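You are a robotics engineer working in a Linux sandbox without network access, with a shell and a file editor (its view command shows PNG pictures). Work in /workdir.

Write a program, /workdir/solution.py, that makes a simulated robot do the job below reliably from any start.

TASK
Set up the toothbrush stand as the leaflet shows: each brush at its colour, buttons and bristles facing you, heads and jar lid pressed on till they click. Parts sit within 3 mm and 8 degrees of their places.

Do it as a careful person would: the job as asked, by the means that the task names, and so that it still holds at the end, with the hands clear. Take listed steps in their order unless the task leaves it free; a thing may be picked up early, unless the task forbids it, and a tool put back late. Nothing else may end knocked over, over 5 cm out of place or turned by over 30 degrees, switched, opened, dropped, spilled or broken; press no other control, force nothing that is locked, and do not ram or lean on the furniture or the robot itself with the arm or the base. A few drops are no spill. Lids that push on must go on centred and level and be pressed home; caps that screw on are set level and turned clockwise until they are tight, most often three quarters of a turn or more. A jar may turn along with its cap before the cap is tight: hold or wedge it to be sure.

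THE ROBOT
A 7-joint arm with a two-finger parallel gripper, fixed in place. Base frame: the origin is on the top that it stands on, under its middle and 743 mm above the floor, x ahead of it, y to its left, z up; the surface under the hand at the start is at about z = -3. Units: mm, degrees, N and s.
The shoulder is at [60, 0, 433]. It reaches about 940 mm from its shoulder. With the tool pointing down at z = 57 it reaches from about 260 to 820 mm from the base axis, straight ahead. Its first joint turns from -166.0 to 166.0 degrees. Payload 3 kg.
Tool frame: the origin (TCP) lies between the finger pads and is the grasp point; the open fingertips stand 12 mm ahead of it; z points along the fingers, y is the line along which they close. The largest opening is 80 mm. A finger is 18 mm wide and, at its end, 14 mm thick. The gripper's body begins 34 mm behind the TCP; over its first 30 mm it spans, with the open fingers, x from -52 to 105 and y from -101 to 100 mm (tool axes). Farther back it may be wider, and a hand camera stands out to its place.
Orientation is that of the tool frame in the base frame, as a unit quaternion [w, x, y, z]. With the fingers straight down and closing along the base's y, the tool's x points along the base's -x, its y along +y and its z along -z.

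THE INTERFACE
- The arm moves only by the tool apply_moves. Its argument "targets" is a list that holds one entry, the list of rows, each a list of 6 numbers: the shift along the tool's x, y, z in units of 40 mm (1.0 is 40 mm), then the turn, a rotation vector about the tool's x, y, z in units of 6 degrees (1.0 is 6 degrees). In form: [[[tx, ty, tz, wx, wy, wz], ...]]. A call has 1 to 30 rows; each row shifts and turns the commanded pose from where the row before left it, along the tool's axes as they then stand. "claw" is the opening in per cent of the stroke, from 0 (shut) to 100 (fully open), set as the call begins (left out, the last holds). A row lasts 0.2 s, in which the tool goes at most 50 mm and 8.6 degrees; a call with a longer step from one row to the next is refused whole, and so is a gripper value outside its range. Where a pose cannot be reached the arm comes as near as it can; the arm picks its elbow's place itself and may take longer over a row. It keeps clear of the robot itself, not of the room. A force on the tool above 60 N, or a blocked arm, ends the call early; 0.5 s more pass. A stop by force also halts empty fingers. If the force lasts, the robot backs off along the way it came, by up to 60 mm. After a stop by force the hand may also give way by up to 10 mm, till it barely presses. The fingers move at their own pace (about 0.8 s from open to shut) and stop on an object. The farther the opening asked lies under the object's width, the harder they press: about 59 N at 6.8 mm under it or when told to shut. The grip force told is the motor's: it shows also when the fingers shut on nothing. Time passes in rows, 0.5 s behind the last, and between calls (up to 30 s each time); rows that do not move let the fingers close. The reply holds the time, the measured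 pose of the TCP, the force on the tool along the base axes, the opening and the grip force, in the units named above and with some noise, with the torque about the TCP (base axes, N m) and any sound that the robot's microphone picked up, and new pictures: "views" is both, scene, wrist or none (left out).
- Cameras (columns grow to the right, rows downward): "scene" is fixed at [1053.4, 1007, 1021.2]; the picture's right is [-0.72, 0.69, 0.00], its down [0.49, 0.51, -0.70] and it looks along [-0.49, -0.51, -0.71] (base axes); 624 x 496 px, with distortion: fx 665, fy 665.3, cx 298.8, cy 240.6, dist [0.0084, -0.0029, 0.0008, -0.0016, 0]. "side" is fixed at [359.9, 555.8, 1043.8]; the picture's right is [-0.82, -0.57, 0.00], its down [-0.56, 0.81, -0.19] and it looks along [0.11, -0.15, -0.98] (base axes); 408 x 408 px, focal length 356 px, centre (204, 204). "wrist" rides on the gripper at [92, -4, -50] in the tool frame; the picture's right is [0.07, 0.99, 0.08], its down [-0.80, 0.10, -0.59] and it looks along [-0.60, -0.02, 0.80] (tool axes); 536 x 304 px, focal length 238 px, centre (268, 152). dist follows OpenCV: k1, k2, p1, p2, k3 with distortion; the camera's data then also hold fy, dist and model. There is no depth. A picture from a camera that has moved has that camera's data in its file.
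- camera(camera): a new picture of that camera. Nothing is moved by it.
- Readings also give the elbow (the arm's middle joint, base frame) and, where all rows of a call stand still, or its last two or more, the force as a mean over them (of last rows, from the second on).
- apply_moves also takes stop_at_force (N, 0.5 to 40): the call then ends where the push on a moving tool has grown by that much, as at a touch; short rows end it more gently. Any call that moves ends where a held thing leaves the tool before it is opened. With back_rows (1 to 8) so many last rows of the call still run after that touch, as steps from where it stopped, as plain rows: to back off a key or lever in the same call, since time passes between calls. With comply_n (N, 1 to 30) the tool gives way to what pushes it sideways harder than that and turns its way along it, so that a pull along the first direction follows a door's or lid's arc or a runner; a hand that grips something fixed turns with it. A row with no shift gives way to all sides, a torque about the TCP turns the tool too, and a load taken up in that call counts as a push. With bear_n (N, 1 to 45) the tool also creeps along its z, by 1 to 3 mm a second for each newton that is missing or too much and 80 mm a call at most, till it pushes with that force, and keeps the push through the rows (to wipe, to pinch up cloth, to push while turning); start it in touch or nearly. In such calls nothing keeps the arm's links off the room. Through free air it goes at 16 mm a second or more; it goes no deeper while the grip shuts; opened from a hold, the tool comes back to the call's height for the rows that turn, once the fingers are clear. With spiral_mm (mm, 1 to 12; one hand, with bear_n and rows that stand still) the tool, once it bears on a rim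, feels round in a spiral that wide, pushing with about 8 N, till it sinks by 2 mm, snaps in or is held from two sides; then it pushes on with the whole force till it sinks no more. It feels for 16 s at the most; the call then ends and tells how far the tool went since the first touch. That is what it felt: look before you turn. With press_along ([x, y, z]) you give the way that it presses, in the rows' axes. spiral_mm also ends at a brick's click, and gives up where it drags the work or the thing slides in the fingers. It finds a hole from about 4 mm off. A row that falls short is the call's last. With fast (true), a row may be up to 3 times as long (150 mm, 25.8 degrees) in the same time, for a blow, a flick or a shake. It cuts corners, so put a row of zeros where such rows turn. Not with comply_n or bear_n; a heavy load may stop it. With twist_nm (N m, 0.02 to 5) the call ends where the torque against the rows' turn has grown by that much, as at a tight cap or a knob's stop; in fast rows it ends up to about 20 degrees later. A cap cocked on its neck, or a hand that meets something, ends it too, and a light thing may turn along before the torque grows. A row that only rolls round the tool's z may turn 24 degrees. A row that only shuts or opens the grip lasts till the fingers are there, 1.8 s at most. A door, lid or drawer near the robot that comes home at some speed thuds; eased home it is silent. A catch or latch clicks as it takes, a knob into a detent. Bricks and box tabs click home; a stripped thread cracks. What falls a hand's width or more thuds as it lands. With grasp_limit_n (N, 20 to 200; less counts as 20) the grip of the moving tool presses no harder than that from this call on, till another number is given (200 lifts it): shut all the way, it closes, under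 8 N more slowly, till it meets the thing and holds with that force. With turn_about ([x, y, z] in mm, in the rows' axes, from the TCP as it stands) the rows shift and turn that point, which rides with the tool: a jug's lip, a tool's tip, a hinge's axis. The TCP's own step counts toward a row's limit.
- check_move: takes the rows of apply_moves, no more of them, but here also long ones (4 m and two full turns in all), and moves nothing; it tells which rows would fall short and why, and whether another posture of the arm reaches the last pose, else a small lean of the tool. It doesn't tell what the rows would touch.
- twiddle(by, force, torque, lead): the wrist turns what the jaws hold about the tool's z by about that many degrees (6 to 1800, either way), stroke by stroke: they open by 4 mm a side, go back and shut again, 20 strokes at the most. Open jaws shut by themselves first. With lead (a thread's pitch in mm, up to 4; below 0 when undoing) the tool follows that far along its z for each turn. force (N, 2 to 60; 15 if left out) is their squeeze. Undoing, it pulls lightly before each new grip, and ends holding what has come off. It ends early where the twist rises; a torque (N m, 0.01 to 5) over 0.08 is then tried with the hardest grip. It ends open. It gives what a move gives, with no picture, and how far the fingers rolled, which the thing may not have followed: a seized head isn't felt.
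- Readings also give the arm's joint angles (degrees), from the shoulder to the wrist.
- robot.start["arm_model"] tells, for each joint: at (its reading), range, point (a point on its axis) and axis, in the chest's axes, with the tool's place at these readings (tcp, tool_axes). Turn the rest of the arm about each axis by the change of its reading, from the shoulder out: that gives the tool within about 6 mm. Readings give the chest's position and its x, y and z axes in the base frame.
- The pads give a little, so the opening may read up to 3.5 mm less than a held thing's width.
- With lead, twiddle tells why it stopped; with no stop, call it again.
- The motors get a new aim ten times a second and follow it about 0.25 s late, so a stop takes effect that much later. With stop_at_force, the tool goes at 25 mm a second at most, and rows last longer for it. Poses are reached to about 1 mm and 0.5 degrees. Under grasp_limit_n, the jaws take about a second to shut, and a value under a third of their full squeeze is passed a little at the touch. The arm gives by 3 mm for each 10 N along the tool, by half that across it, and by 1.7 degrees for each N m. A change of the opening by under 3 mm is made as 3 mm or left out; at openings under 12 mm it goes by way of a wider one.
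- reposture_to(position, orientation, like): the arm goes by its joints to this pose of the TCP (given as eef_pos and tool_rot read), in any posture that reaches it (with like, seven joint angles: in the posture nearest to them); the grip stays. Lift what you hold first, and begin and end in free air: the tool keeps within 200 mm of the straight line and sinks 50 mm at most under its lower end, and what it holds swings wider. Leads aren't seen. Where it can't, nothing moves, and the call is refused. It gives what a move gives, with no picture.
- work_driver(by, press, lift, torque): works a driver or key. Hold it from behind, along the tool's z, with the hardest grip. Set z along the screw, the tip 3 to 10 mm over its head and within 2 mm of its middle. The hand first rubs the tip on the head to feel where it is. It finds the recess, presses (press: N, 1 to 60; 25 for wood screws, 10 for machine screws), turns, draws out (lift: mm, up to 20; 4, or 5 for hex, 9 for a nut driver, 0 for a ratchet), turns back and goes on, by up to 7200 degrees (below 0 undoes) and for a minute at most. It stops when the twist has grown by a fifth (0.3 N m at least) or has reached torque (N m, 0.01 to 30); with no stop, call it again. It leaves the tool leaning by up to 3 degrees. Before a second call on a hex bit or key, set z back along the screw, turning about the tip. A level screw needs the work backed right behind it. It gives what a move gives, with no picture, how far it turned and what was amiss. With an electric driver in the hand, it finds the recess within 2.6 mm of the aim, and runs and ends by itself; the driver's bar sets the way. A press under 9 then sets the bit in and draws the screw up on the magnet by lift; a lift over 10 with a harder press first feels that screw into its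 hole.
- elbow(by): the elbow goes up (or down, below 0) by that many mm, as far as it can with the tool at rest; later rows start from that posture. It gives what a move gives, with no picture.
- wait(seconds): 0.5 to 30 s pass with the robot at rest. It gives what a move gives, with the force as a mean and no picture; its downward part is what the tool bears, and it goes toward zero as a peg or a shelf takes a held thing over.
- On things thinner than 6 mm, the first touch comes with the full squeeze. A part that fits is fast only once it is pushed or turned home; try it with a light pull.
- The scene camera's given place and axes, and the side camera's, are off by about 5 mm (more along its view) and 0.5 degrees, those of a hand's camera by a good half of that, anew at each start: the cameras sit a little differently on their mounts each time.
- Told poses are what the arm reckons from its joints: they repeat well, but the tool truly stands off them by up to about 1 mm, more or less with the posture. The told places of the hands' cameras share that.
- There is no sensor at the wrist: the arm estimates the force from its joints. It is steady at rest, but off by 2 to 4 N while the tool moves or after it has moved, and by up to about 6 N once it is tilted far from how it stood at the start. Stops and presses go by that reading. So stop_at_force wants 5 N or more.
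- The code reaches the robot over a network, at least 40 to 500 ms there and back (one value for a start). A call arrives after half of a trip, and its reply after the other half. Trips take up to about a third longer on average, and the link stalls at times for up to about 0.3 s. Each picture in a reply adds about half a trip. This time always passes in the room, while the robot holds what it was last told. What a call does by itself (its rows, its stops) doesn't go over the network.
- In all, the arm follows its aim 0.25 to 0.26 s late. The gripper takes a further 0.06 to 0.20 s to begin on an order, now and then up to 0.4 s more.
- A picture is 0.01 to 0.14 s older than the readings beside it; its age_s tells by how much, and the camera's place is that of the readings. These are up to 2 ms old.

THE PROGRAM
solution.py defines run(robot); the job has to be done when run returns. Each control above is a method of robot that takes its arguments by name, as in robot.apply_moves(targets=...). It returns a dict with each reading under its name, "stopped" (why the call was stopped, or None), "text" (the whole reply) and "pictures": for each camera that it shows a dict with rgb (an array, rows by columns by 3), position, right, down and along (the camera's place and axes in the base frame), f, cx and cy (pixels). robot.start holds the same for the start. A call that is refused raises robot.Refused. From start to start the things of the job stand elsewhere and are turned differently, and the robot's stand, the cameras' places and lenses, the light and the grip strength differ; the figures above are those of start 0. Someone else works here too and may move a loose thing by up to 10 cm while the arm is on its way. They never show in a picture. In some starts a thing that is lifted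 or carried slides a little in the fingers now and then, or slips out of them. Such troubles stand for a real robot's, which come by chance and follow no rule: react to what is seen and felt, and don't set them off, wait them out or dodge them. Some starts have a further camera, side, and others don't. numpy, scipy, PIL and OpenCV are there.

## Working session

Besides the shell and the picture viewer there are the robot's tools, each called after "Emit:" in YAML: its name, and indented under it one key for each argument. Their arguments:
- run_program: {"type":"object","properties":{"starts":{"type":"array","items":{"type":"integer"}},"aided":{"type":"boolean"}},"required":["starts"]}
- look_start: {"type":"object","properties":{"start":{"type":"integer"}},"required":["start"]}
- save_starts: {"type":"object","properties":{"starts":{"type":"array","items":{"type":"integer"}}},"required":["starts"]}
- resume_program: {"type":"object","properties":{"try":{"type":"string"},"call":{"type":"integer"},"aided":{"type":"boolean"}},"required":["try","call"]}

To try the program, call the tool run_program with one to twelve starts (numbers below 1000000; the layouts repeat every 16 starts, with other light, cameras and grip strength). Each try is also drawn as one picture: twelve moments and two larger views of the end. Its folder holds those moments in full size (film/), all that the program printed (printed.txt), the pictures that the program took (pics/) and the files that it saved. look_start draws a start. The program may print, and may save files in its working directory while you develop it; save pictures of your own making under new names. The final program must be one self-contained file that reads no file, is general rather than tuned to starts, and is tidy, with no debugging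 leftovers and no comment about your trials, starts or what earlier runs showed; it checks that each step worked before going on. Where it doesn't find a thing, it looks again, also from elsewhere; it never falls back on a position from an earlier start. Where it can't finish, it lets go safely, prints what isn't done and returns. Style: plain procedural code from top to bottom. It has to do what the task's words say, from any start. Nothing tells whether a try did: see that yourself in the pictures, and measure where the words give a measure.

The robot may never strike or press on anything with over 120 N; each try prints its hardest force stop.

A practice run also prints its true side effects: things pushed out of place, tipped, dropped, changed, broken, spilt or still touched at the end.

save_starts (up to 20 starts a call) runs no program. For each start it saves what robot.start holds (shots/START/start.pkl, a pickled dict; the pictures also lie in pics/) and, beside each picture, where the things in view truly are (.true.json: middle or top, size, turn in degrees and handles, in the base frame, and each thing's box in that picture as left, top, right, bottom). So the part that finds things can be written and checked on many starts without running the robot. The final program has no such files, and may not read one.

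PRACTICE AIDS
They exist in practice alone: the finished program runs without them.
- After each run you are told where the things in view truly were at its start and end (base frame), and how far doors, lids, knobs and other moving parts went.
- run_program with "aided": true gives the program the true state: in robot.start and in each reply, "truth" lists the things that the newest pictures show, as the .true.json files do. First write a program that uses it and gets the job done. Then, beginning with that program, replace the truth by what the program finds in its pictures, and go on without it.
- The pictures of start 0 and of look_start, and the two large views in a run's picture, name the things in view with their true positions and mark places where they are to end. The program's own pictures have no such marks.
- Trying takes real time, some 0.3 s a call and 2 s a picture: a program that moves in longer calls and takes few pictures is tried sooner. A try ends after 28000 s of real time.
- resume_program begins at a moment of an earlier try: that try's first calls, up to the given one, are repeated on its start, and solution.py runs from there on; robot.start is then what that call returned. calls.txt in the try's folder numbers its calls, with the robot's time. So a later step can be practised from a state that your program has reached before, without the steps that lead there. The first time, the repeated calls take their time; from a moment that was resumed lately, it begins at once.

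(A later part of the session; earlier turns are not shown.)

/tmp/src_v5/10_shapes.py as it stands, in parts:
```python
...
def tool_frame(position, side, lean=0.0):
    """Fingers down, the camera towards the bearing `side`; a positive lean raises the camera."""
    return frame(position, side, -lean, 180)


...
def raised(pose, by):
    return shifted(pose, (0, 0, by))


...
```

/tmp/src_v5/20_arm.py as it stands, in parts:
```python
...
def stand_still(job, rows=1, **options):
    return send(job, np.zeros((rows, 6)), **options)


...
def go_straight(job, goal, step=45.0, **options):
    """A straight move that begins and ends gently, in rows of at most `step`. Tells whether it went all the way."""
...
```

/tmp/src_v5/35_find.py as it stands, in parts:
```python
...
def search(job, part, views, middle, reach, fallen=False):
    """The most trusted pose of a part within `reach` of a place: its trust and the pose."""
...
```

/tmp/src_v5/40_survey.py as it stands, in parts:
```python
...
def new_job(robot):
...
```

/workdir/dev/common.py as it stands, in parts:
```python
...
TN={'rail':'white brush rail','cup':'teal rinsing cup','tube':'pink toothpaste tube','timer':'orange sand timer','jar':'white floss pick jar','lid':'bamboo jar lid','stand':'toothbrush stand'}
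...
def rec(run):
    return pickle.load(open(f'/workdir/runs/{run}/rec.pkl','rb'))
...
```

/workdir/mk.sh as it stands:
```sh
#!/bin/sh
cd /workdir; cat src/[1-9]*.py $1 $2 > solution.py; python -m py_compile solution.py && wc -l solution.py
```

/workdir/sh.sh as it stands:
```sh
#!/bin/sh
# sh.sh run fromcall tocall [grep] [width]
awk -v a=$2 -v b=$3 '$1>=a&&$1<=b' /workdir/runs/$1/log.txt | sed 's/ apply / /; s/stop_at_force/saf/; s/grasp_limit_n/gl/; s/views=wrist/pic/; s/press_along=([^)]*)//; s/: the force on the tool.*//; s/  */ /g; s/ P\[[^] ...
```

```bash
cd /workdir && ./sh.sh 021_start74 453 475 . 190; echo;  ./sh.sh 021_start61 455 480 . 190
```

```text
 453 . n1 pic p[557.7 78.3 195.3] F[-2.1 -0.2 0.5] gap80.1 g0 q[ 42 20 -31 138 56 25 84] =v98
 453 fit tube (v98) P[576.2 94.8 -9.1 y-150.0 t0.4] -> P[576.7 95.1 -9.1 y-151.1 t0.4] 0.68 TRUE[577 95 -8 y29 t0]
 453 again tube (v98) -> (0.59 P[576.7 95.1 -9.1 y-151.1 t0.4]) TRUE[577 95 -8 y29 t0]
 453 /size_up -> (v98 True) TRUE[577 95 -8 y29 t0]
 453 plan tube P[576.7 95.1 -9.1 y-151.1 t0.4] -> (fit tube T[0.0 -0.0 96.8 s90.0 l28.0] P[657.6 289.8 7.5 y-21.9 t0.0]) TRUE[577 95 -8 y29 t0]
 453 pick_up tube T[0.0 -0.0 96.8 s90.0 l28.0] v98 P[576.7 95.1 -9.1 y-151.1 t0.4]
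 454 . elbow n0 by=100 p[557.7 78.4 195.5] F[-1.6 -0.3 -0.1] gap80.1 g0 
 455 . n30 claw=79.84 p[575.5 93.2 146.9] F[-0.4 -1.4 1.1] gap64.9 g0 
 456 . n3 claw=79.84 p[577.1 94.9 131.5] F[-2.4 0. 1.3] gap64.9 g0 
 457 . n1 pic p[577. 94.8 131.6] F[-2.5 0. 1.3] gap64.9 g0 q[ -18 35 22 121 19 40 -133] =v99
 457 fit tube (v99) P[576.7 95.1 -9.1 y-151.1 t0.4] -> P[576.4 95.1 -8.9 y-150.1 t0.3] 0.66 TRUE[577 95 -8 y29 t0]
 457 fit tube (v98 v99) P[576.4 95.1 -8.9 y-150.1 t0.3] -> P[576.6 94.9 -8.7 y-150.9 t0.1] 0.67 TRUE[577 95 -8 y29 t0]
 458 . n2 p[577.4 95.1 119.2] F[-0.5 0.3 0.2] gap64.9 g0 
 459 . n9 saf=7 p[576.3 94.4 88.3] F[-1.3 -0.2 1.2] gap64.9 g0 
 460 . n3 claw=77.12 gl=20 p[576.3 94.4 88.3] F[-1.3 -0.3 1.3] gap62.1 g0 
 461 . n3 claw=73.12 gl=20 p[576.3 94.4 88.3] F[-1.3 -0.4 1.2] gap58.0 g0 
 462 . n3 claw=69.12 gl=20 p[576.3 94.4 88.2] F[-1.3 -0.2 1.2] gap55.1 g0 
 463 . n3 claw=65.12 gl=20 p[576.2 94.4 88.2] F[-1.3 -0.4 1.3] gap52.0 g0 
 464 . n3 claw=61.12 gl=20 p[576.2 94.4 88.2] F[-1.3 -0.3 1.2] gap49.0 g0 
 465 . n3 claw=57.12 gl=20 p[576.2 94.4 88.1] F[-1.3 -0.2 1.2] gap46.1 g0 
 466 . n3 claw=53.12 gl=20 p[576.3 94.4 88.1] F[-1.3 -0.3 1.3] gap42.3 g2 
 467 . n5 p[576.4 94.4 118.2] F[-1.8 -0.9 -0.8] gap42.3 g1 
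 467 /pick_up -> None TRUE[576 95 21 y29 t0]
 467 put_in tube -180.00 P[576.3 94.5 21.4 y-151.1 t0.1]
 468 . n28 p[657.9 290.2 139.6] F[-0.1 0.2 -1. ] gap42.3 g2 
 469 . n1 pic p[657.9 289.9 139.9] F[-0.1 0.3 -1.3] gap42.3 g2 q[ 16 59 22 71 -35 79 -202] =v100
 469 measure_grip v100
 469 fit tube (v100) P[657.4 290.0 43.1 y-22.0 t0.3] -> P[653.2 286.9 43.2 y-22.0 t1.8] 0.28 TRUE[653 278 42 y158 t14]
 469 /measure_grip -> None
 469 fit stand (v100) P[622.5 268.7 -9.3 y158.1 t0.0] -> P[622.1 268.2 -9.2 y158.7 t0.0] 0.60 TRUE[623 269 -8 y158 t0]
 469 lower P[657.0 289.6 7.6 y-21.3 t0.0] 10.71
 470 . n2 p[656.9 289.9 139.3] F[ 0. -0.1 -1.2] gap42.3 g2 
 471 . n9 saf=6 p[656.8 290.1 118.2] F[-1. -1.4 0.7] gap42.3 g2 
 472 . n2 saf=6 p[657. 289.3 117.9] F[-1.2 -1.7 0.2] gap42.3 g2 
 473 . n2 saf=6 p[657.4 289.7 118. ] F[-1. -1.4 0.6] gap42.3 g2 
 474 . n11 saf=6 p[657.7 289.9 104.5] F[-2.3 0.3 0.5] gap42.0 g0 
 474 !! Trouble('the tube slipped out of the fingers')
 474 !! Trouble('the tube slipped out of the fingers')
 474 back_off 
 475 . n3 p[657.7 290. 104.5] F[-2.3 0.4 0.5] gap42.0 g0 

 455 . n1 pic p[256.6 435.5 206.3] F[ 0.7 1.7 -1.1] gap79.5 g0 q[ 61 12 6 145 44 15 92] =v106
 455 fit cup (v106) P[182.1 446.3 2.2 y-0.3 t0.0] -> P[182.7 446.6 2.2 y-0.3 t0.0] 0.87 TRUE[182 446 3 y-125 t0]
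 455 fit tube (v106) P[249.4 457.4 2.9 y167.9 t0.0] -> P[249.7 458.2 2.9 y167.7 t0.1] 0.56 TRUE[250 457 3 y-12 t0]
 455 again tube (v106) -> (0.53 P[249.7 458.2 2.9 y167.7 t0.1]) TRUE[250 457 3 y-12 t0]
 455 fit timer (v106) P[143.4 485.6 2.2 y-12.1 t0.0] -> P[143.8 485.8 2.2 y-12.1 t0.0] 0.84 TRUE[144 485 3 y-50 t0]
 455 fit jar (v106) P[209.0 524.1 2.5 y-0.1 t0.0] -> P[209.5 524.2 2.6 y-0.1 t0.0] 0.91 TRUE[209 524 3 y-65 t0]
 455 /size_up -> (v106 True) TRUE[250 457 3 y-12 t0]
 455 plan tube P[249.7 458.2 2.9 y167.7 t0.1] -> (fit tube T[-0.0 0.0 93.8 s-90.0 l10.0] P[548.9 293.5 9.3 y114.9 t0.0]) TRUE[250 457 3 y-12 t0]
 455 pick_up tube T[-0.0 0.0 93.8 s-90.0 l10.0] v106 P[249.7 458.2 2.9 y167.7 t0.1]
 456 . n30 claw=73.12 p[251.8 452.5 160.8] F[0.4 1.9 0.5] gap58.5 g0 
 457 . n13 claw=73.12 p[249.3 458.4 140.3] F[-0.7 0.6 -0.7] gap58.5 g0 
 458 . n1 pic p[249.2 458.4 140.5] F[-0.7 0.6 -0.7] gap58.5 g0 q[ 25 36 40 128 -40 41 -162] =v107
 458 fit tube (v107) P[249.7 458.2 2.9 y167.7 t0.1] -> P[250.1 457.8 3.0 y167.9 t0.1] 0.57 TRUE[250 457 3 y-12 t0]
 458 again tube (v107) -> (0.60 P[250.1 457.8 3.0 y167.9 t0.1]) TRUE[250 457 3 y-12 t0]
 458 fit tube (v106 v107) P[250.1 457.8 3.0 y167.9 t0.1] -> P[250.2 457.9 3.2 y168.0 t0.2] 0.58 TRUE[250 457 3 y-12 t0]
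 458 again tube (v106 v107) -> (0.58 P[250.2 457.9 3.2 y168.0 t0.2]) TRUE[250 457 3 y-12 t0]
 459 . n2 p[250. 458.8 127.7] F[-1.2 1.7 -0.3] gap58.5 g0 
 460 . n9 saf=7 p[249.7 457.7 97. ] F[ 0.9 3.2 -1.6] gap58.5 g0 
 461 . n3 claw=69.12 gl=20 p[249.7 457.7 97. ] F[ 0.9 3.2 -1.7] gap55.5 g0 
 462 . n3 claw=65.12 gl=20 p[249.7 457.7 96.9] F[ 0.9 3.2 -1.7] gap51.4 g0 
 463 . n3 claw=61.12 gl=20 p[249.7 457.7 96.9] F[ 0.9 3.2 -1.7] gap48.5 g0 
 464 . n3 claw=57.12 gl=20 p[249.7 457.7 96.8] F[ 0.9 3.2 -1.7] gap45.5 g0 
 465 . n3 claw=53.12 gl=20 p[249.7 457.6 96.8] F[ 0.9 3.2 -1.6] gap42.5 g0 
 466 . n3 claw=49.12 gl=20 p[249.7 457.7 96.8] F[ 1. 3.3 -1.6] gap38.5 g7 stopped in row 3: the held thing left the tool 
 467 . n5 p[249.6 457.3 126.9] F[ 2. 3.5 -2.8] gap38.5 g7 
 467 /pick_up -> None TRUE[250 457 33 y-12 t0]
 467 put_in tube 0.00 P[249.9 457.6 33.3 y167.7 t0.2]
 468 . elbow n0 by=100 p[249.5 457.5 126.5] F[-0.9 1.1 -2. ] gap38.5 g7 
 469 . n18 p[548.2 293.4 138.7] F[ 0.1 0.7 -0.8] gap38.5 g7 
 470 . n1 pic p[548.2 293.6 138.7] F[ 0.1 0.8 -0.7] gap38.5 g8 q[ 17 36 14 114 -11 42 -167] =v108
 470 measure_grip v108
 470 fit tube (v108) P[548.4 293.8 45.1 y114.8 t0.1] -> P[544.2 290.7 45.1 y114.8 t0.8] 0.57 TRUE[548 293 44 y-65 t0]
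 470 /measure_grip -> None
 470 fit stand (v108) P[510.1 301.9 -7.0 y114.9 t0.0] -> P[510.4 301.6 -7.2 y114.9 t0.0] 0.73 TRUE[510 302 -7 y115 t0]
 470 lower P[549.2 293.2 9.1 y114.9 t0.0] 10.38
 471 . n2 p[552.4 295.3 139.1] F[-0.8 1.8 -0.4] gap38.5 g7 
 472 . n9 saf=6 p[552.8 295.2 116.1] F[-2.6 2. -0.8] gap38.5 g7 
 473 . n2 saf=6 p[551.7 294.3 116. ] F[-2. 2.9 -0.9] gap38.5 g7 
 474 . n2 saf=6 p[551.7 295.4 116.2] F[-1.4 2.4 -0.4] gap38.5 g7 
 475 . n11 saf=6 p[552.5 296.3 103.7] F[-1.7 0.1 1. ] gap37.7 g3 
 475 /lower -> 0.98
 476 . n3 claw=78.17 p[552.7 296.2 102.3] F[-1.4 2. -0.1] gap62.5 g0 
 477 . n5 p[552.3 296.1 146.7] F[0.9 1. 0.8] gap62.5 g0 
 477 /put_in -> None TRUE[522 259 7 y-51 t81]
 477 check_fit tube P[549.2 293.2 9.1 y114.9 t0.0]
 477 size_up tube P[549.2 293.2 9.1 y114.9 t0.0]
 478 . n6  p[526.8 286.8 212.3] F[ 0.5 -1.2 -1.7] gap79.5 g0 
 479 . n1 pic p[527.2 286.6 212. ] F[ 0.3 -1.1 -1.8] gap79.5 g0 q[ 23 19 5 138 -23 7 -154] =v109
 479 fit tube (v109) P[549.2 293.2 9.1 y114.9 t0.0] -> P[550.0 292.7 9.1 y95.2 t0.1] 0.37 TRUE[522 259 7 y-51 t81]
 479 again tube (v109) -> (0.25 P[550.0 292.7 9.1 y95.2 t0.1]) TRUE[522 259 7 y-51 t81]
 479 !! Trouble('the tube is not where it was')
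 479 !! Trouble('the tube is not where it was')
 479 back_off 
 480 . n3 p[527.1 286.6 211.9] F[ 0.3 -1.1 -1.8] gap79.5 g0 
```

```bash
cd /workdir && ls runs/021_start71 && cat dev/t_rel.py && cat > dev/t_tube.py <<'EOF'
import glob,re
for f in sorted(glob.glob('runs/0[012]*/log.txt')):
    L=open(f).read().split('\n')
    for i,l in enumerate(L):
        if re.search(r' pick_up tube',l):
            j=i
            while j<len(L)-1 and '/pick_up' not in L[j] and '!!' not in L[j]: j+=1
            st=[re.search(r'claw=([\d.]+).*gap([\d.]+) g(\d+)( stopped)?',x) for x in L[i:j] if 'grasp_limit' in x]
            s=' '.join('%.1f>%s/%s%s'%(float(m[1])*.8,m[2],m[3],'!' if m[4] else '') for m in st[-3:] if m)
            m=re.search(r'gap([\d.]+) g(\d+)',L[j-1])
            k=j+1
            while k<len(L)-1 and not re.search('/put_in|/put_down|!!',L[k]): k+=1
            fit=[x for x in L[j:k] if 'fit tube' in x]
            e=''
            if fit:
                q=re.search(r'P\[([-\d.]+) ([-\d.]+).*-> P\[([-\d.]+) ([-\d.]+).*\] ([\d.]+) TRUE\[([-\d.]+) ([-\d.]+) \S+ \S+ t(\d+)',fit[0])
                if q:
                    v=list(map(float,q.groups())); e='pre%.1f post%.1f sup%.2f t%d'%(((v[0]-v[5])**2+(v[1]-v[6])**2)**.5,((v[2]-v[5])**2+(v[3]-v[6])**2)**.5,v[4],v[7])
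            print(f.split('/')[1],'up' if 'T[' in l.split('tube')[1][:3] and ' t0' in l[-8:] else 'ly',s,'=>',m and m.groups(),e,'FAIL' if '!!' in L[k] else L[k].split(' t')[-1][:3])
EOF
python dev/t_tube.py | cut -c1-150
```

```text
calls.txt
film
film.png
log.txt
pics
printed.txt
rec.pkl
solution.py
texts.txt
exec(open('/workdir/dev/common.py').read())
import re
P=r'P\[(\S+) (\S+) (\S+) y\S+ t\S+\]'; pat=re.compile(r'fit ([a-z ]+) \(v(\d+)\) '+P+' -> '+P+r' (\S+) TRUE\[(\S+) (\S+) (\S+) ')
res={}
for d in sorted(glob.glob('/workdir/runs/'+sys.argv[1])):
    if not os.path.exists(d+'/rec.pkl'): continue
    R=rec(os.path.basename(d)); L=open(d+'/log.txt').read().split('\n')
    for i,l in enumerate(L):
        if '/measure_grip' in l:
            a,b=pat.search(L[i-1]),pat.search(L[i+1])
            if not(a and b): continue
            A,B=(np.array(m.groups()[2:],float) for m in (a,b)); tool=R['views'][int(a[2])][0]['tool']; ax=tool_frame((0,0,0),bearing(tool[:3,1])+90)[:3,:3]
            k=a[1].split()[-1]
            if abs(A[2]-A[9])>4: continue
            res.setdefault(k,[]).append([(A[0:3]-A[7:10])@ax,(A[3:6]-A[7:10])@ax,(B[0:3]-B[7:10])@ax,(B[3:6]-B[7:10])@ax])
for k,r in res.items():
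    r=np.array(r); print('%-7s n%2d'%(k,len(r)),' | '.join('%s x%+.1f±%.2f y%+.1f±%.2f'%(n,e[:,0].mean(),e[:,0].std(),e[:,1].mean(),e[:,1].std()) for n,e in (('pp',r[:,0]-r[:,2]),('pf',r[:,0]-r[:,3]),('ff',r[:,1]-r[:,3]),('half',(r[:,0]+r[:,1])/2-r[:,3]))))
009_start0 ly  => None  FAIL
009_start4 ly 0.0>26.3/13 => ('26.3', '13')  1]
012_start8 ly 45.9>45.8/0 42.7>43.0/0 39.5>39.9/4 => ('39.5', '4') pre1.3 post2.0 sup0.67 t0 1]
014_start15 up 49.4>49.2/0 46.2>46.4/0 43.0>41.4/3 => ('41.4', '4') pre0.9 post1.0 sup0.83 t1 0]
014_start6 up 44.6>44.8/0 41.4>40.3/1 38.2>38.2/4! => ('38.2', '4') pre0.6 post4.5 sup0.46 t0 0]
014_start6 up 43.4>43.2/0 40.2>39.7/2! 37.0>37.0/7! => ('37.0', '7') pre1.5 post1.7 sup0.85 t1 0]
015_start14 up 45.0>45.0/0 41.8>41.9/0 38.6>36.5/5! => ('38.4', '0') pre0.2 post1.1 sup0.58 t0 0]
015_start14 up 45.0>45.0/0 41.8>41.9/0 38.6>38.7/5 => ('38.7', '6') pre0.7 post1.5 sup0.72 t1 0]
015_start5 up 46.7>46.8/0 43.5>43.9/0 40.3>38.1/17! => ('37.9', '17') pre0.8 post2.6 sup0.75 t0 0]
015_start7 up 41.7>42.0/0 38.5>38.1/1 35.3>35.3/4 => ('35.3', '5') pre0.1 post2.5 sup0.45 t0 0]
016_start32 up 47.5>47.4/0 44.3>44.6/0 41.1>40.0/3 => ('40.0', '3')  FAIL
016_start32 up 44.7>45.0/0 41.5>40.0/2 38.3>38.4/6! => ('38.4', '6') pre0.5 post0.7 sup0.56 t0 0]
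016_start33 up 44.9>44.9/0 41.7>42.0/1 38.5>39.2/6 => ('39.2', '6')  FAIL
016_start33 ly 44.5>44.9/0 41.3>40.9/0 38.1>37.8/5! => ('37.8', '5') pre16.4 post20.9 sup0.61 t25  29
016_start33 ly 42.4>41.8/0 39.2>39.2/1 36.0>36.3/5 => ('35.2', '0') pre53.4 post54.0 sup0.86 t99 FAIL
016_start33 ly 45.9>46.0/0 42.7>42.9/0 39.5>37.8/3 => ('40.5', '0') pre53.1 post53.4 sup0.90 t99 FAIL
016_start33 ly 43.1>43.6/0 39.9>39.6/0 36.7>36.3/3 => ('35.6', '0') pre53.9 post54.2 sup0.91 t99 FAIL
016_start33 ly 45.9>46.0/0 42.7>42.9/0 39.5>37.4/2 => ('40.5', '0') pre53.4 post53.7 sup0.91 t99 FAIL
016_start33 ly  => ('49.1', '0') pre53.8 post53.9 sup0.93 t99 FAIL
016_start33 ly  => ('49.1', '0') pre53.9 post54.0 sup0.91 t99 FAIL
016_start33 ly  => ('49.1', '0') pre53.8 post53.7 sup0.94 t99 FAIL
016_start33 ly  => ('49.1', '0') pre53.7 post53.9 sup0.90 t99 FAIL
016_start33 ly  => ('49.1', '0') pre53.6 post54.0 sup0.84 t99 FAIL
016_start33 ly  => ('49.1', '0')  
016_start36 up 46.1>46.0/0 42.9>43.0/0 39.7>39.6/12! => ('39.6', '12')  FAIL
016_start36 ly 37.5>37.7/0 34.3>35.0/0 31.1>32.0/8 => ('31.7', '7') pre0.7 post1.1 sup0.67 t1  27
016_start36 up 46.1>46.0/0 42.9>43.0/0 39.7>37.5/49! => ('37.5', '49') pre0.5 post2.1 sup0.55 t1 0]
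016_start40 up 43.7>44.0/0 40.5>40.3/1! 37.3>38.5/2 => ('38.5', '3') pre0.4 post1.2 sup0.48 t0 0]
016_start44 up 45.1>45.0/0 41.9>42.1/0 38.7>37.7/4 => ('37.4', '4')  FAIL
016_start44 ly 37.0>36.4/0 33.8>33.8/1 30.6>30.9/5 => ('30.9', '5') pre1.1 post2.2 sup0.53 t1  39
016_start44 up 45.1>45.0/0 41.9>42.1/0 38.7>37.4/4! => ('37.4', '4') pre0.8 post1.5 sup0.53 t0 0]
017_start33 up 44.9>45.1/0 41.7>42.0/0 38.5>38.9/4 => ('38.9', '4')  FAIL
017_start33 up 47.8>47.7/0 44.6>44.7/0 41.4>39.6/4 => ('39.6', '4') pre2.0 post1.7 sup0.77 t1 0]
017_start38 up 47.6>47.7/0 44.4>44.8/0 41.2>40.3/4! => ('40.3', '4') pre0.4 post2.3 sup0.74 t1 0]
017_start41 up 48.0>47.5/0 44.8>44.7/0 41.6>42.0/3 => ('42.0', '3') pre1.5 post0.4 sup0.65 t0 0]
017_start45 up 46.4>46.0/0 43.2>43.2/0 40.0>40.8/8 => ('40.8', '8') pre0.9 post0.5 sup0.59 t0 0]
018_start48 up 47.3>47.3/0 44.1>44.5/0 40.9>42.6/7 => ('42.6', '6') pre1.1 post1.3 sup0.81 t0 0]
018_start51 up 42.5>42.6/0 39.3>39.3/0 36.1>36.8/4 => ('36.5', '4') pre1.3 post7.0 sup0.54 t0 0]
018_start54 up 44.8>45.1/0 41.6>42.2/1 38.4>39.2/5! => ('39.2', '6') pre0.3 post1.0 sup0.50 t0 0]
018_start57 up 45.9>47.0/0 42.7>42.8/1 39.5>39.3/10! => ('39.3', '9') pre1.3 post1.6 sup0.58 t1 0]
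019_start50 up 47.0>46.8/0 43.8>43.9/0 40.6>41.4/6 => ('41.4', '7') pre0.5 post0.6 sup0.83 t0 0]
019_start52 up 45.0>45.1/0 41.8>42.0/0 38.6>38.8/8 => ('38.8', '8') pre0.6 post1.9 sup0.64 t1 0]
019_start53 up 44.0>44.1/0 40.8>41.3/0 37.6>38.2/7 => ('38.2', '8') pre0.5 post1.8 sup0.62 t0 0]
019_start55 up 44.6>44.7/0 41.4>41.5/0 38.2>38.9/3 => ('38.9', '3') pre0.3 post1.4 sup0.66 t0 0]
019_start56 up 47.1>46.7/0 43.9>44.1/0 40.7>39.5/2 => ('39.5', '2') pre0.8 post1.7 sup0.79 t0 0]
019_start58 up 47.0>47.0/0 43.8>44.1/0 40.6>41.6/5 => ('41.6', '6') pre1.0 post1.6 sup0.61 t0 0]
019_start59 up 44.9>44.9/0 41.7>41.8/0 38.5>39.8/6 => ('39.8', '6') pre1.3 post1.2 sup0.77 t0 0]
019_start60 up 45.0>45.0/0 41.8>42.0/0 38.6>39.8/7 => ('39.8', '7') pre1.0 post1.7 sup0.66 t0 0]
019_start61 up 43.6>43.7/0 40.4>41.1/1 37.2>37.7/9 => ('37.7', '9') pre1.6 post1.4 sup0.40 t1 0]
019_start62 up 45.4>45.5/0 42.2>42.4/0 39.0>36.4/18! => ('36.4', '18') pre1.2 post1.4 sup0.46 t0 0]
020_start35 up 45.6>45.4/0 42.4>42.6/0 39.2>38.6/6! => ('38.6', '5') pre0.9 post3.0 sup0.62 t0 0]
021_start61 up 45.7>45.5/0 42.5>42.5/0 39.3>38.5/7! => ('38.5', '7') pre0.9 post4.4 sup0.57 t0 81]
021_start61 ly 28.4>28.9/0 25.2>25.5/3 22.0>24.1/10 => ('24.1', '10') pre53.0 post52.9 sup0.47 t90  52
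021_start61 ly 37.6>38.1/0 34.4>34.4/2! 31.2>32.2/6 => ('32.2', '6')  FAIL
021_start61 ly 32.9>32.6/1 29.7>30.3/4 26.5>28.5/14 => ('28.5', '14') pre54.2 post53.9 sup0.34 t90  60
021_start61 ly 34.4>34.0/0 31.2>31.4/3 28.0>29.2/11 => ('29.2', '10') pre53.5 post51.8 sup0.30 t90  63
021_start61 ly 34.4>34.0/0 31.2>31.4/2! 28.0>29.6/8 => ('29.6', '8') pre53.4 post50.8 sup0.49 t90  66
021_start61 ly 33.3>32.9/1 30.1>30.7/4 26.9>28.5/14 => ('28.5', '13') pre53.9 post53.5 sup0.46 t90  69
021_start61 ly 32.9>32.6/0 29.7>30.3/5 26.5>28.1/15 => ('28.1', '16') pre53.4 post53.0 sup0.42 t90  72
021_start61 ly 34.8>34.4/0 31.6>31.8/2 28.4>29.6/9 => ('29.6', '9') pre54.0 post51.4 sup0.38 t91  75
021_start61 ly 33.3>32.9/0 30.1>30.7/4 26.9>28.5/13 => ('28.5', '13') pre53.4 post52.6 sup0.48 t90  78
021_start63 up 48.0>48.1/0 44.8>45.0/0 41.6>41.4/7! => ('41.4', '7') pre0.4 post0.4 sup0.90 t0 0]
021_start64 up 47.8>47.8/0 44.6>44.9/0 41.4>42.3/6 => ('42.3', '6') pre1.0 post1.2 sup0.78 t0 0]
021_start65 up 45.9>45.7/0 42.7>42.8/0 39.5>40.0/8 => ('40.0', '8') pre1.3 post1.0 sup0.69 t1 0]
021_start66 up 46.1>45.6/0 42.9>42.8/1 39.7>40.3/3 => ('40.3', '2') pre0.5 post1.6 sup0.65 t0 0]
021_start69 up 46.4>46.4/0 43.2>43.6/0 40.0>40.0/2 => ('40.0', '3') pre0.3 post1.2 sup0.72 t0 0]
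021_start71 up 41.7>41.9/0 38.5>37.8/2 35.3>30.7/13! => ('35.3', '1')  FAIL
021_start74 up 45.7>46.1/0 42.5>42.3/2 39.3>40.3/6 => ('40.3', '6') pre0.3 post5.6 sup0.66 t0 37]
021_start74 ly 39.2>38.9/0 36.0>36.6/4 32.8>34.3/12 => ('34.3', '12') pre1.4 post1.7 sup0.62 t1  44
021_start74 up 48.9>49.0/0 45.7>46.1/0 42.5>42.3/2 => ('42.3', '1') pre12.8 post8.9 sup0.28 t14 FAIL
```

```bash
cd /workdir && ls runs | head -40 | tr '\n' ' '; for d in runs/00[1-9]* runs/01[0-3]*; do echo "$d $(wc -l < $d/solution.py) $(grep -c -i tube $d/printed.txt)"; done | awk '$3>0 || $2<200'; grep -h -A3 "held thing left" runs/021_start71/texts.txt | cut -c1-300 | tail -8; grep -n -B1 -A3 "^ *418\b" runs/021_start71/calls.txt | cut -c1-200
```

```text
002_start1 003_start0 004_start0 005_start2 005_start8 006_start17 006_start19 006_start20 006_start21 006_start22 006_start23 006_start28 006_start29 007_start0 007_start4 008_start0 009_start0 009_start4 010_start4 011_start4 012_start12 012_start3 012_start8 012_start9 013_start15 014_start15 014_start6 015_start11 015_start13 015_start14 015_start2 015_start5 015_start7 016_start32 016_start33 016_start35 016_start36 016_start40 016_start44 017_start33 runs/002_start1 63 1
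runs/003_start0 72 0
runs/004_start0 71 0
runs/009_start0 1366 1
runs/009_start4 1366 1
runs/012_start12 1534 1
runs/012_start3 1534 1
runs/012_start9 1534 1
eef_pos: [641.9, 187.0, 134.0]
--
stopped in row 6: the held thing left the tool; the commanded pose is now the measured one

clock: 1096.7
eef_pos: [201.9, 525.5, 99.5]
--
stopped in row 3: the held thing left the tool; the commanded pose is now the measured one
417-417 1095.4 s apply_moves
418:418 1096.7 s apply_moves
419-419 1098.4 s apply_moves
420-420 1103.0 s apply_moves
421-421 1104.3 s apply_moves
```

```bash
cd /workdir && cat dev/common.py dev/ed.py dev/mkresume.py; tail -c 900 dev/resume.py
```

```text
import sys,pickle,glob,time,types,os
os.environ.setdefault('OMP_NUM_THREADS','1'); os.environ.setdefault('OPENBLAS_NUM_THREADS','1')
for f in sorted(glob.glob('/workdir/src/[1-9]*.py')): exec(compile(open(f).read(),f,'exec'))
np.set_printoptions(precision=2,suppress=True,linewidth=190)
TN={'rail':'white brush rail','cup':'teal rinsing cup','tube':'pink toothpaste tube','timer':'orange sand timer','jar':'white floss pick jar','lid':'bamboo jar lid','stand':'toothbrush stand'}
for c in BRUSH_COLOURS:
    for k in ('handle','head'): TN[f'{c} {k}']=f'{c} toothbrush {k}'
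def tpose(T,n):
    t=T[TN[n]]; return frame((*t['centre'][:2],t['foot_top_z'][0]),t['yaw'])
def load(f):
    d=pickle.load(open(f,'rb')); job=new_job(types.SimpleNamespace(start=d['start']))
    return d,job
SURV=sorted(glob.glob('/workdir/runs/00[56]_*/survey.pkl'))
def load2(f):
    d,job=load(f); job['size']=d['size']; job['table']=job['floor'][:]=d['stand'][2,3]
    job['things']['stand']=new_thing('stand',resized(SHAPES['stand'],d['size']),d['stand'],'stand')
    if 'leaflet' in d: job['things']['leaflet']=d['leaflet']
    job['grey']={'wrist':stand_grey(job,d['views']),'scene':stand_grey(job,d['scenes'])}
    return d,job,new_parts(job)
def overlay(job,th,pose,v,size=300):
    P,_=visible_outline(job,th,pose,v); allp=project(v,carry(pose,th['cloud'])); allp=np.clip(allp,0,v['rgb'].shape[1::-1])
    lo,hi=allp.min(0),allp.max(0); c=(lo+hi)/2; k=size/((hi-lo).max()+16); sg=-1 if v['on_hand'] else 1
    M=np.array([[sg*k,0,size/2-sg*k*c[0]],[0,sg*k,size/2-sg*k*c[1]]])
    m=cv2.warpAffine(np.ascontiguousarray(v['rgb'][...,::-1]),M,(size,size),flags=cv2.INTER_CUBIC); m=(255*(m/255.)**.75).astype(np.uint8)
    for p in project(v,carry(pose,P))@M[:,:2].T+M[:,2]: cv2.circle(m,tuple(np.round(p*8).astype(int)),5,(255,255,0),-1,cv2.LINE_AA,3)
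    return m
def sheet(O,n,f='/workdir/v/a.png'):
    O=list(O)+[0*O[0]]*(-len(O)%n); cv2.imwrite(f,np.vstack([np.hstack(O[i:i+n]) for i in range(0,len(O),n)]))
def rec(run):
    return pickle.load(open(f'/workdir/runs/{run}/rec.pkl','rb'))
def job_at(R,state):
    import copy
    job=new_job(types.SimpleNamespace(start=R['start'])); T=state['things']
    job.update(copy.deepcopy({k:v for k,v in state.items() if k!='things'}))
    if 'leaflet' in T: job['things']['leaflet']=new_thing('leaflet',T['leaflet']['shape'],spacing=10)
    if 'stand' in T: job['things']['stand']=new_thing('stand',resized(SHAPES['stand'],job['size']),None,'stand')
    job['parts']=new_parts(job)
    for n in T:
        if 'collar' in n: job['things'][n]=new_thing(n,resized(COLLAR,job['size']))
    for n,t in T.items():
        if n in job['things']: job['things'][n].update(copy.deepcopy(t))
    job['held']=job['held'] and job['things'][job['held']]
    return job
def at(R,n):
    v,s,T,call=R['views'][n]; return dict(v),job_at(R,s),T
def show(v,k=1.0,txt=''):
    m=np.ascontiguousarray(v['rgb'][::-1,::-1,::-1] if v['on_hand'] else v['rgb'][...,::-1]); m=cv2.resize(m,(int(536*k),int(304*k)),interpolation=cv2.INTER_CUBIC); m=(255*(m/255.)**.8).astype(np.uint8); cv2.putText(m,txt or 'v%d'%v['n'],(3,15),0,.5,(255,255,255)); return m
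def crop(v,pts,size=260,txt=''):
    allp=np.clip(project(v,pts),0,v['rgb'].shape[1::-1]); lo,hi=allp.min(0),allp.max(0); c=(lo+hi)/2; k=size/((hi-lo).max()+16); sg=-1 if v['on_hand'] else 1
    M=np.array([[sg*k,0,size/2-sg*k*c[0]],[0,sg*k,size/2-sg*k*c[1]]])
    m=cv2.warpAffine(np.ascontiguousarray(v['rgb'][...,::-1]),M,(size,size),flags=cv2.INTER_CUBIC); m=(255*(m/255.)**.8).astype(np.uint8); cv2.putText(m,txt,(3,14),0,.45,(255,255,255)); return m
def fix_leaflet(R,job):
    V=[dict(x[0]) for x in R['views'][:5] if x[0]['on_hand']]
    pairs,rays=matched_features(V); miss,places,st=crossings(np.array([v['pose'] for v in V]),pairs,rays)
    job['things']['leaflet']=spot_leaflet(job,V,places[(np.abs(miss)*238<.7)&(st>.15)])
def sub(f,a,b,n=1):
    import glob
    f=glob.glob('/workdir/src/%s_*'%f)[0] if isinstance(f,int) else f
    s=open(f).read(); assert s.count(a)>=1,(f,a); open(f,'w').write(s.replace(a,b) if n==0 else s.replace(a,b,n))
def cut(f,a,b,new):
    import glob
    f=glob.glob('/workdir/src/%s_*'%f)[0] if isinstance(f,int) else f
    s=open(f).read(); i=s.index(a); j=s.index(b,i) if b else len(s); open(f,'w').write(s[:i]+new+s[j:])
# usage: mkresume.py run call  -> dev/resume.py restoring the make_move state at that call
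exec(open('/workdir/dev/common.py').read())
import zlib,base64
R=rec(sys.argv[1]); st=[s for s in R['states'] if s[0]=='plan' and s[2]<=int(sys.argv[2])][-1]; job=job_at(R,st[3]); fix_leaflet(R,job)
if not any('collar' in n for n in job['things']):
    j0=job_at(R,R['states'][0][3]); j0['floor']=job['floor']; map_table(j0,[dict(x[0]) for x in R['views'][:14] if x[0]['on_hand']]); job['spots']=j0['spots']
    for c in BRUSH_COLOURS: job['things'][c+' collar']=new_thing(c+' collar',resized(COLLAR,job['size']),j0['things'][c+' handle']['pose'])
print('resume at call',st[2]); del job['robot']
for p in job['parts']: p['tries']=min(p['tries'],1)
S={k:R['start'][k] for k in ('arm_model','chest position')}
open('/workdir/dev/resume.py','w').write('''
import zlib as _z,base64 as _b
def survey(job):
    j,S=_pk.loads(_z.decompress(_b.b64decode(%r))); job.update(j); job['robot'].start.update(S); note(job,job['robot'].start)
'''%base64.b64encode(zlib.compress(pickle.dumps((job,S)))))
Rp/7H7d+b7/Qcu5/Xi0Nvc686PPg8yr89gss572vU7C8Ttm5elIWfHb94d37TJ936fmXzr1w5iXr9X/3mD5//XnrDx9XOPqFu3/yhpM+Pa79sAX/fMO5h+8at/mlw/+n+K2R49qnv+u55e/85sRxY/7jst63GXPyO7/5seeWjyscu+hj+m8zu/eaN33ORTP1UqVXu7Cr9A6Ma+/9xszS6eRC72nvN2ba37b9wLbe05kDvm2h3T/tmFZ2+qlhvafn9b5C8b28bO7Fc+b772X76b0/Rltb6Bszq/nPU6dsKNpY/CBsGi3j2jvP6pCe/zxra+n/jCuc4v9M5p1Werue/3zl1N7/PG1kz8u0H1z+4gP8565Hen/sGff3fmPK4J4fe2b366YvurjT/zn2e9/HjXmh7IXGPPHFv97y8UdWjBvz37d9ZuPsM7/W9+c45nu/HDrziCcfHrf5y2csPP+nD3xp3JjfffyR5S/MvbjnPz+564hP7fjRRcXvfdHxh3x286njNs+bc/OaM57+UM9/fnruE4e++Osbxm3+l8O7d+z5lW+O2/zcedtm/H7ssJ7//MNpf3PhP//h+OL3Put1B66b/+1xm0ff/96jP3Hs9NJ/3nzmBROe+P39r+x+zzf77/nM7sGdl1x84czSz3JVj5nde86fcdn6no/O97YVPVb20bl4z54Pffc+8+fOveT86YtmBh8h/1XHjTmv+DO4+tHPjRvT+yP3vJfBqf92fT5Cld7LBd1vmjFrZuf8YZfN7bx4/sVz55TeuzEPbeh5p7r879F+xZt6fu0WrFh/1P8H8FrOtg==')));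 job.update(j); job['robot'].start.update(S); note(job,job['robot'].start)
```

```bash
cd /workdir && for d in runs/010_start4 runs/011_start4 runs/013_start15; do echo == $d; tail -22 $d/solution.py | cut -c1-200; head -c 1500 $d/printed.txt; done
```

```text
== runs/010_start4
        return call
_snap=snap
def snap(job,*a,**k):
    v=_snap(job,*a,**k); v['n']=len(_V); _V.append((v,_state(job),dict(_T),_N[0])); _L[-1]+=' =v%d'%v['n']; return v
for _n in 'survey_stand find_again choose_hold size_up pick_up put_in button_turn fit_part inspect press_home sits_right refind_stand recover park look_round'.split(): _wrap(_n)
_best_fit=best_fit
def best_fit(job,thing,pose,views,*a,**k):
    r=_best_fit(job,thing,pose,views,*a,**k)
    if len(views)<3: _log('fit %s %s %s -> %s %.2f%s'%(thing['name'],_f(views),_f(pose),_f(r[0]),r[1],_tr(thing['name'])))
    return r
_search=search
def search(job,part,views,*a,**k):
    r=_search(job,part,views,*a,**k); _log('search %s %d views %s -> %s%s'%(part['name'],len(views),_f(a[1:]),_f(r),_tr(part['name']))); return r
_run=run
def run(robot):
    for t in robot.start.get('truth') or []: _T[t['name']]=t
    try: _run(_R(robot))
    except Exception: print(_tb.format_exc()[-200:]); _log(_tb.format_exc())
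    open('texts.txt','w').write('\n\n'.join(_TX))
    open('log.txt','w').write('\n'.join(_L)+'\n')
    _pk.dump(dict(start=robot.start,states=_S,views=[({k:v[k] for k in ('rgb','told','on_hand','pose','tool','gap','focal','centre','n')},s,t,n) for v,s,t,n in _V]),open('rec.pkl','wb'))
    print('calls',_N[0],'pics',len(_V),'cpu',round(_tm.process_time()))
46 45.5 0.1 45.5 0.2 chest axes: [[1.0, 0.0, 0.0], [0.0, 1.0, 0.0], [0.0, 0.0, 1.
42 42.5 0.1 42.5 0.1 chest axes: [[1.0, 0.0, 0.0], [0.0, 1.0, 0.0], [0.0, 0.0, 1.
39 38.9 0.6 38.9 0.4 stopped in row 2: the held thing left the tool; the commande
36 35.5 3.8 35.5 3.7 stopped in row 2: the held thing left the tool; the commande
33 33.3 6.0 33.3 6.3 chest axes: [[1.0, 0.0, 0.0], [0.0, 1.0, 0.0], [0.0, 0.0, 1.
calls 15 pics 6 cpu 1
== runs/011_start4
        return call
_snap=snap
def snap(job,*a,**k):
    v=_snap(job,*a,**k); v['n']=len(_V); _V.append((v,_state(job),dict(_T),_N[0])); _L[-1]+=' =v%d'%v['n']; return v
for _n in 'survey_stand find_again choose_hold size_up pick_up put_in button_turn fit_part inspect press_home sits_right refind_stand recover park look_round'.split(): _wrap(_n)
_best_fit=best_fit
def best_fit(job,thing,pose,views,*a,**k):
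    r=_best_fit(job,thing,pose,views,*a,**k)
    if len(views)<3: _log('fit %s %s %s -> %s %.2f%s'%(thing['name'],_f(views),_f(pose),_f(r[0]),r[1],_tr(thing['name'])))
    return r
_search=search
def search(job,part,views,*a,**k):
    r=_search(job,part,views,*a,**k); _log('search %s %d views %s -> %s%s'%(part['name'],len(views),_f(a[1:]),_f(r),_tr(part['name']))); return r
_run=run
def run(robot):
    for t in robot.start.get('truth') or []: _T[t['name']]=t
    try: _run(_R(robot))
    except Exception: print(_tb.format_exc()[-200:]); _log(_tb.format_exc())
    open('texts.txt','w').write('\n\n'.join(_TX))
    open('log.txt','w').write('\n'.join(_L)+'\n')
    _pk.dump(dict(start=robot.start,states=_S,views=[({k:v[k] for k in ('rgb','told','on_hand','pose','tool','gap','focal','centre','n')},s,t,n) for v,s,t,n in _V]),open('rec.pkl','wb'))
    print('calls',_N[0],'pics',len(_V),'cpu',round(_tm.process_time()))
22 21.8 0.1 21.8 0.0 None
19 18.9 0.1 18.9 0.0 None
16 15.9 0.0 15.9 0.0 None
13 12.9 0.3 12.9 0.9 None
10 10.7 5.2 10.7 5.0 None
True
[1.3, 0.1, 1.2] [0.0, -1.2, -1.6]  TRUE[194 604 35 y-147 t0]
calls 21 pics 7 cpu 1
== runs/013_start15
        print("Stopped:", trouble)
        job["held"] = None
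        back_off(job)
    left = [part["name"] for part in job["parts"] or new_parts(job) if not part["placed"]]
    print("Not fitted: " + ", ".join(left) if left else "The stand is set up.")


def run(robot):
    np.set_printoptions(precision=1,suppress=True,linewidth=200)
    job=new_job(robot)
    go_straight(job,raised(job['tool'],400-job['tool'][2,3]))
    job['floor'][:]=0
    b=35; d=np.array([np.cos(np.radians(b)),np.sin(np.radians(b)),0])
    travel(job,tool_frame(job['shoulder']*(1,1,0)+780*d+(0,0,380),b-25,25))
    for r in (880,900,915,925,935,945):
        g=tool_frame(job['shoulder']*(1,1,0)+r*d+(0,0,330),b-25,25)
        go_straight(job,g,10); m=inverse(g)@job['tool']
        print(r,np.array(job['reply']['joint angles']),postures(job,[g])[0][0][3].round(),m[:3,3],turn_of(m),(job['reply']['stopped'] or '')[:150])
    go_straight(job,tool_frame(job['shoulder']*(1,1,0)+820*d+(0,0,330),b-25,25),20)
    for z,lean in ((62,20),(62,25),(62,30),(76,25),(76,30)):
        g=tool_frame((876,248,z),17-28,lean); s=inverse(job['tool'])@g
        print(z,lean,postures(job,[g])[0][0][3].round(),robot.check_move(targets=[[np.r_[s[:3,3]/40,turn_of(s)/6].tolist()]])['text'][:260])
880 [  31.9   71.9   18.2   26.6  -31.6   61.  -145.2] 37.0 [-0.4  2.5 -0.2] [-0.1  0.5  0.2] 
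900 [  31.9   71.9   18.2   26.7  -31.6   61.  -145.2] 37.0 [-16.7  11.   -8. ] [-0.1  0.5  0.2] 
915 [  31.9   71.9   18.2   26.7  -31.6   61.  -145.2] 37.0 [-29.   17.4 -13.6] [-0.1  0.5  0.2] 
925 [  32.    72.    18.    26.5  -31.4   61.1 -145.2] 37.0 [-37.5  21.4 -17.5] [-0.1  0.5  0.2] 
935 [  32.1   71.2   16.9   27.6  -30.5   60.6 -145.1] 37.0 [-45.3  25.9 -22.1] [-0.1  0.5  0.2] 
945 [  36.9   69.    -0.7   30.8  -12.5   57.8 -148.4] 37.0 [-53.4  31.6 -25.2] [-0.1  0.5  0.2] 
62 20 37.0 would fall short: row 1 (row 1: the arm is stretched; short by 40.0 mm and 2.0 degrees; no clear posture reaches the last pose from here)
62 25 37.0 would fall short: row 1 (row 1: the arm is stretched; short by 21.0 mm and 1.0 degrees; no clear posture reaches the last pose from here)
62 30 37.0 every row is in reach
76 25 37.0 would fall short: row 1 (row 1: the arm is stretched; short by 9.0 mm and 0.0 degrees; no clear posture reaches the last pose from here)
76 30 38.0 every row is in reach
```

```bash
cd /workdir && cat > dev/t_key.py <<'EOF'
exec(open('/workdir/dev/common.py').read())
for r in ('016_start32','018_start48','021_start64','021_start71','015_start7','019_start55'):
    R=rec(r); s=R['start']; T={t['name']:t for t in s['truth']}
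    print(r,np.round(s['pictures']['scene']['position'],1),{k:T[TN['tube']][k] for k in ('centre','yaw','foot_top_z','size')},[T[TN[n]]['centre'][:2] for n in ('cup','timer','jar')])
EOF
python dev/t_key.py; grep -h "pick_up tube" runs/016_start32/log.txt runs/018_start48/log.txt runs/021_start64/log.txt | cut -c1-120; grep -n -A22 "pick_up tube" runs/016_start36/log.txt | tail -14 | sed 's/  */ /g' | cut -c1-150
```

```text
016_start32 [883.1 836.1 766.2] {'centre': [156.0, 282.0, 62.0], 'yaw': 40.0, 'foot_top_z': [7.0, 118.0], 'size': [44.0, 30.0, 111.0]} [[62.0, 278.0], [24.0, 339.0], [97.0, 353.0]]
018_start48 [899.2 846.1 744.6] {'centre': [156.0, 282.0, 62.0], 'yaw': 40.0, 'foot_top_z': [7.0, 118.0], 'size': [44.0, 30.0, 111.0]} [[62.0, 278.0], [24.0, 339.0], [97.0, 353.0]]
021_start64 [794.1 733.4 889.2] {'centre': [156.0, 282.0, 62.0], 'yaw': 40.0, 'foot_top_z': [7.0, 118.0], 'size': [44.0, 30.0, 111.0]} [[62.0, 278.0], [24.0, 339.0], [97.0, 353.0]]
021_start71 [1011.1   56.2  869.6] {'centre': [202.0, 525.0, 61.0], 'yaw': -113.0, 'foot_top_z': [9.0, 112.0], 'size': [41.0, 28.0, 104.0]} [[167.0, 587.0], [242.0, 628.0], [251.0, 560.0]]
015_start7 [1054.9  126.6  863.6] {'centre': [201.0, 525.0, 61.0], 'yaw': -113.0, 'foot_top_z': [9.0, 112.0], 'size': [41.0, 28.0, 104.0]} [[167.0, 587.0], [242.0, 629.0], [250.0, 560.0]]
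019_start55 [535.6 945.  883.9] {'centre': [202.0, 525.0, 61.0], 'yaw': -113.0, 'foot_top_z': [9.0, 112.0], 'size': [41.0, 28.0, 104.0]} [[167.0, 587.0], [242.0, 628.0], [251.0, 560.0]]
 256 pick_up tube T[-0.0 0.0 96.3 s-90.0 l0.0] v62 P[156.4 281.2 7.4 y40.7 t0.0]
 283 pick_up tube T[0.0 -0.0 96.3 s90.0 l0.0] v67 P[374.3 325.9 13.5 y47.1 t0.0]
 253 pick_up tube T[-0.0 0.0 96.4 s-90.0 l0.0] v59 P[155.2 281.6 7.8 y40.5 t0.1]
 275 pick_up tube T[-0.0 0.0 96.3 s-90.0 l0.0] v62 P[155.5 281.8 7.1 y40.8 t0.0]
760- 320 . apply n3 claw=69.62 grasp_limit_n=20 p[215.9 576.1 95. ] F[0.5 1.1 2.3] gap55.9 g0 
761- 321 . apply n3 claw=65.62 grasp_limit_n=20 p[215.9 576.2 95. ] F[0.4 1.1 2. ] gap52.0 g0 
762- 322 . apply n3 claw=61.62 grasp_limit_n=20 p[215.9 576.1 94.9] F[0.6 1.3 2.2] gap49.0 g0 
763- 323 . apply n3 claw=57.62 grasp_limit_n=20 p[215.6 576.4 96.1] F[-0.1 -0.6 0.9] gap46.0 g0 
764- 324 . apply n3 claw=53.62 grasp_limit_n=20 p[215.6 576.4 96. ] F[-0.2 -0.8 1. ] gap43.0 g0 
765- 325 . apply n3 claw=49.62 grasp_limit_n=20 p[215.6 576.4 96.1] F[-0.2 -0.9 1.2] gap37.5 g49 stopped in row 3: the held thing left the tool 
766- 326 . apply n5 p[216.1 575.9 126. ] F[-0.6 0.5 1. ] gap37.5 g49 
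767- 326 /pick_up -> None P[216.9 575.7 33.7 y91.0 t0.2] TRUE[217 576 34 y-89 t0]
768- 326 put_in tube -180.00 P[216.9 575.7 33.7 y91.0 t0.2]
769- 327 . apply n30 p[362.5 372. 137.2] F[-1. 0.2 0.9] gap37.5 g49 
770- 328 . apply n1 p[367.2 360.8 136.6] F[-1.2 0.5 0.5] gap37.5 g49 
771- 329 . apply n1 views=wrist p[367.1 360.8 136.4] F[-1.1 0.4 1. ] gap37.5 g50 q[ 15 30 31 133 -26 33 -157] =v76
772- 329 measure_grip v76
773- 329 fit tube (v76) P[366.5 360.8 44.1 y-45.6 t0.4] -> P[364.3 359.8 44.1 y-46.2 t0.4] 0.55 TRUE[366 361 44 y135 t1]
```

```bash
cd /workdir && cat > dev/x_tube.py <<'EOF'


def run(robot):
    job=new_job(robot); job['floor'][:]=0; key=robot.start['pictures']['scene']['position'][0]
    def true(r): 
        t=[t for t in r['truth'] if 'tube' in t['name']][0]; return t
    t=true(robot.start); k=t['size'][2]/107.5; rng=np.random.default_rng(0)
    def tool(t,z,lean): return tool_frame((*t['centre'][:2],t['foot_top_z'][0]+z*k),t['yaw']+90,lean)
    schemes=[(99,10)]*14 if abs(key-1011)<3 else [(80,25)]*14 if abs(key-1055)<3 else [(74,30)]*3
    go_straight(job,raised(job['tool'],330-job['tool'][2,3])); go_straight(job,raised(tool(t,*schemes[0]),220))
    for z,lean in schemes:
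        g=tool(t,z,lean); o=rng.uniform(52,55.2)
        go_straight(job,raised(g,45),10,claw=o/.8); go_straight(job,g,4,stop_at_force=7); out=[]
        if z==74:
            r=stand_still(job,4,claw=0,grasp_limit_n=20); out.append((r['finger_gap'],r['grip_force'],bool(r['stopped'])))
        else:
            for op in np.arange(job['gap']-3.2,25,-3.2):
                r=stand_still(job,3,claw=op/.8,grasp_limit_n=20); out.append('%.1f>%.1f/%.1f%s'%(op,r['finger_gap'],r['grip_force'],'!' if r['stopped'] else ''))
                if r['grip_force']>4: break
        go_straight(job,raised(g,20),8); r=stand_still(job,1,views='wrist'); u=true(r)
        print(z,*out[-3:],'=>',r['finger_gap'],r['grip_force'],u['foot_top_z'][0],u.get('tilt'),u['yaw'])
        go_straight(job,g,4); stand_still(job,3,claw=70); go_straight(job,raised(g,45),10); t=true(stand_still(job,1,views='wrist'))
        if t.get('tilt',0)>5: break
EOF
./mk.sh dev/x_tube.py
```

```text
2004 solution.py
```

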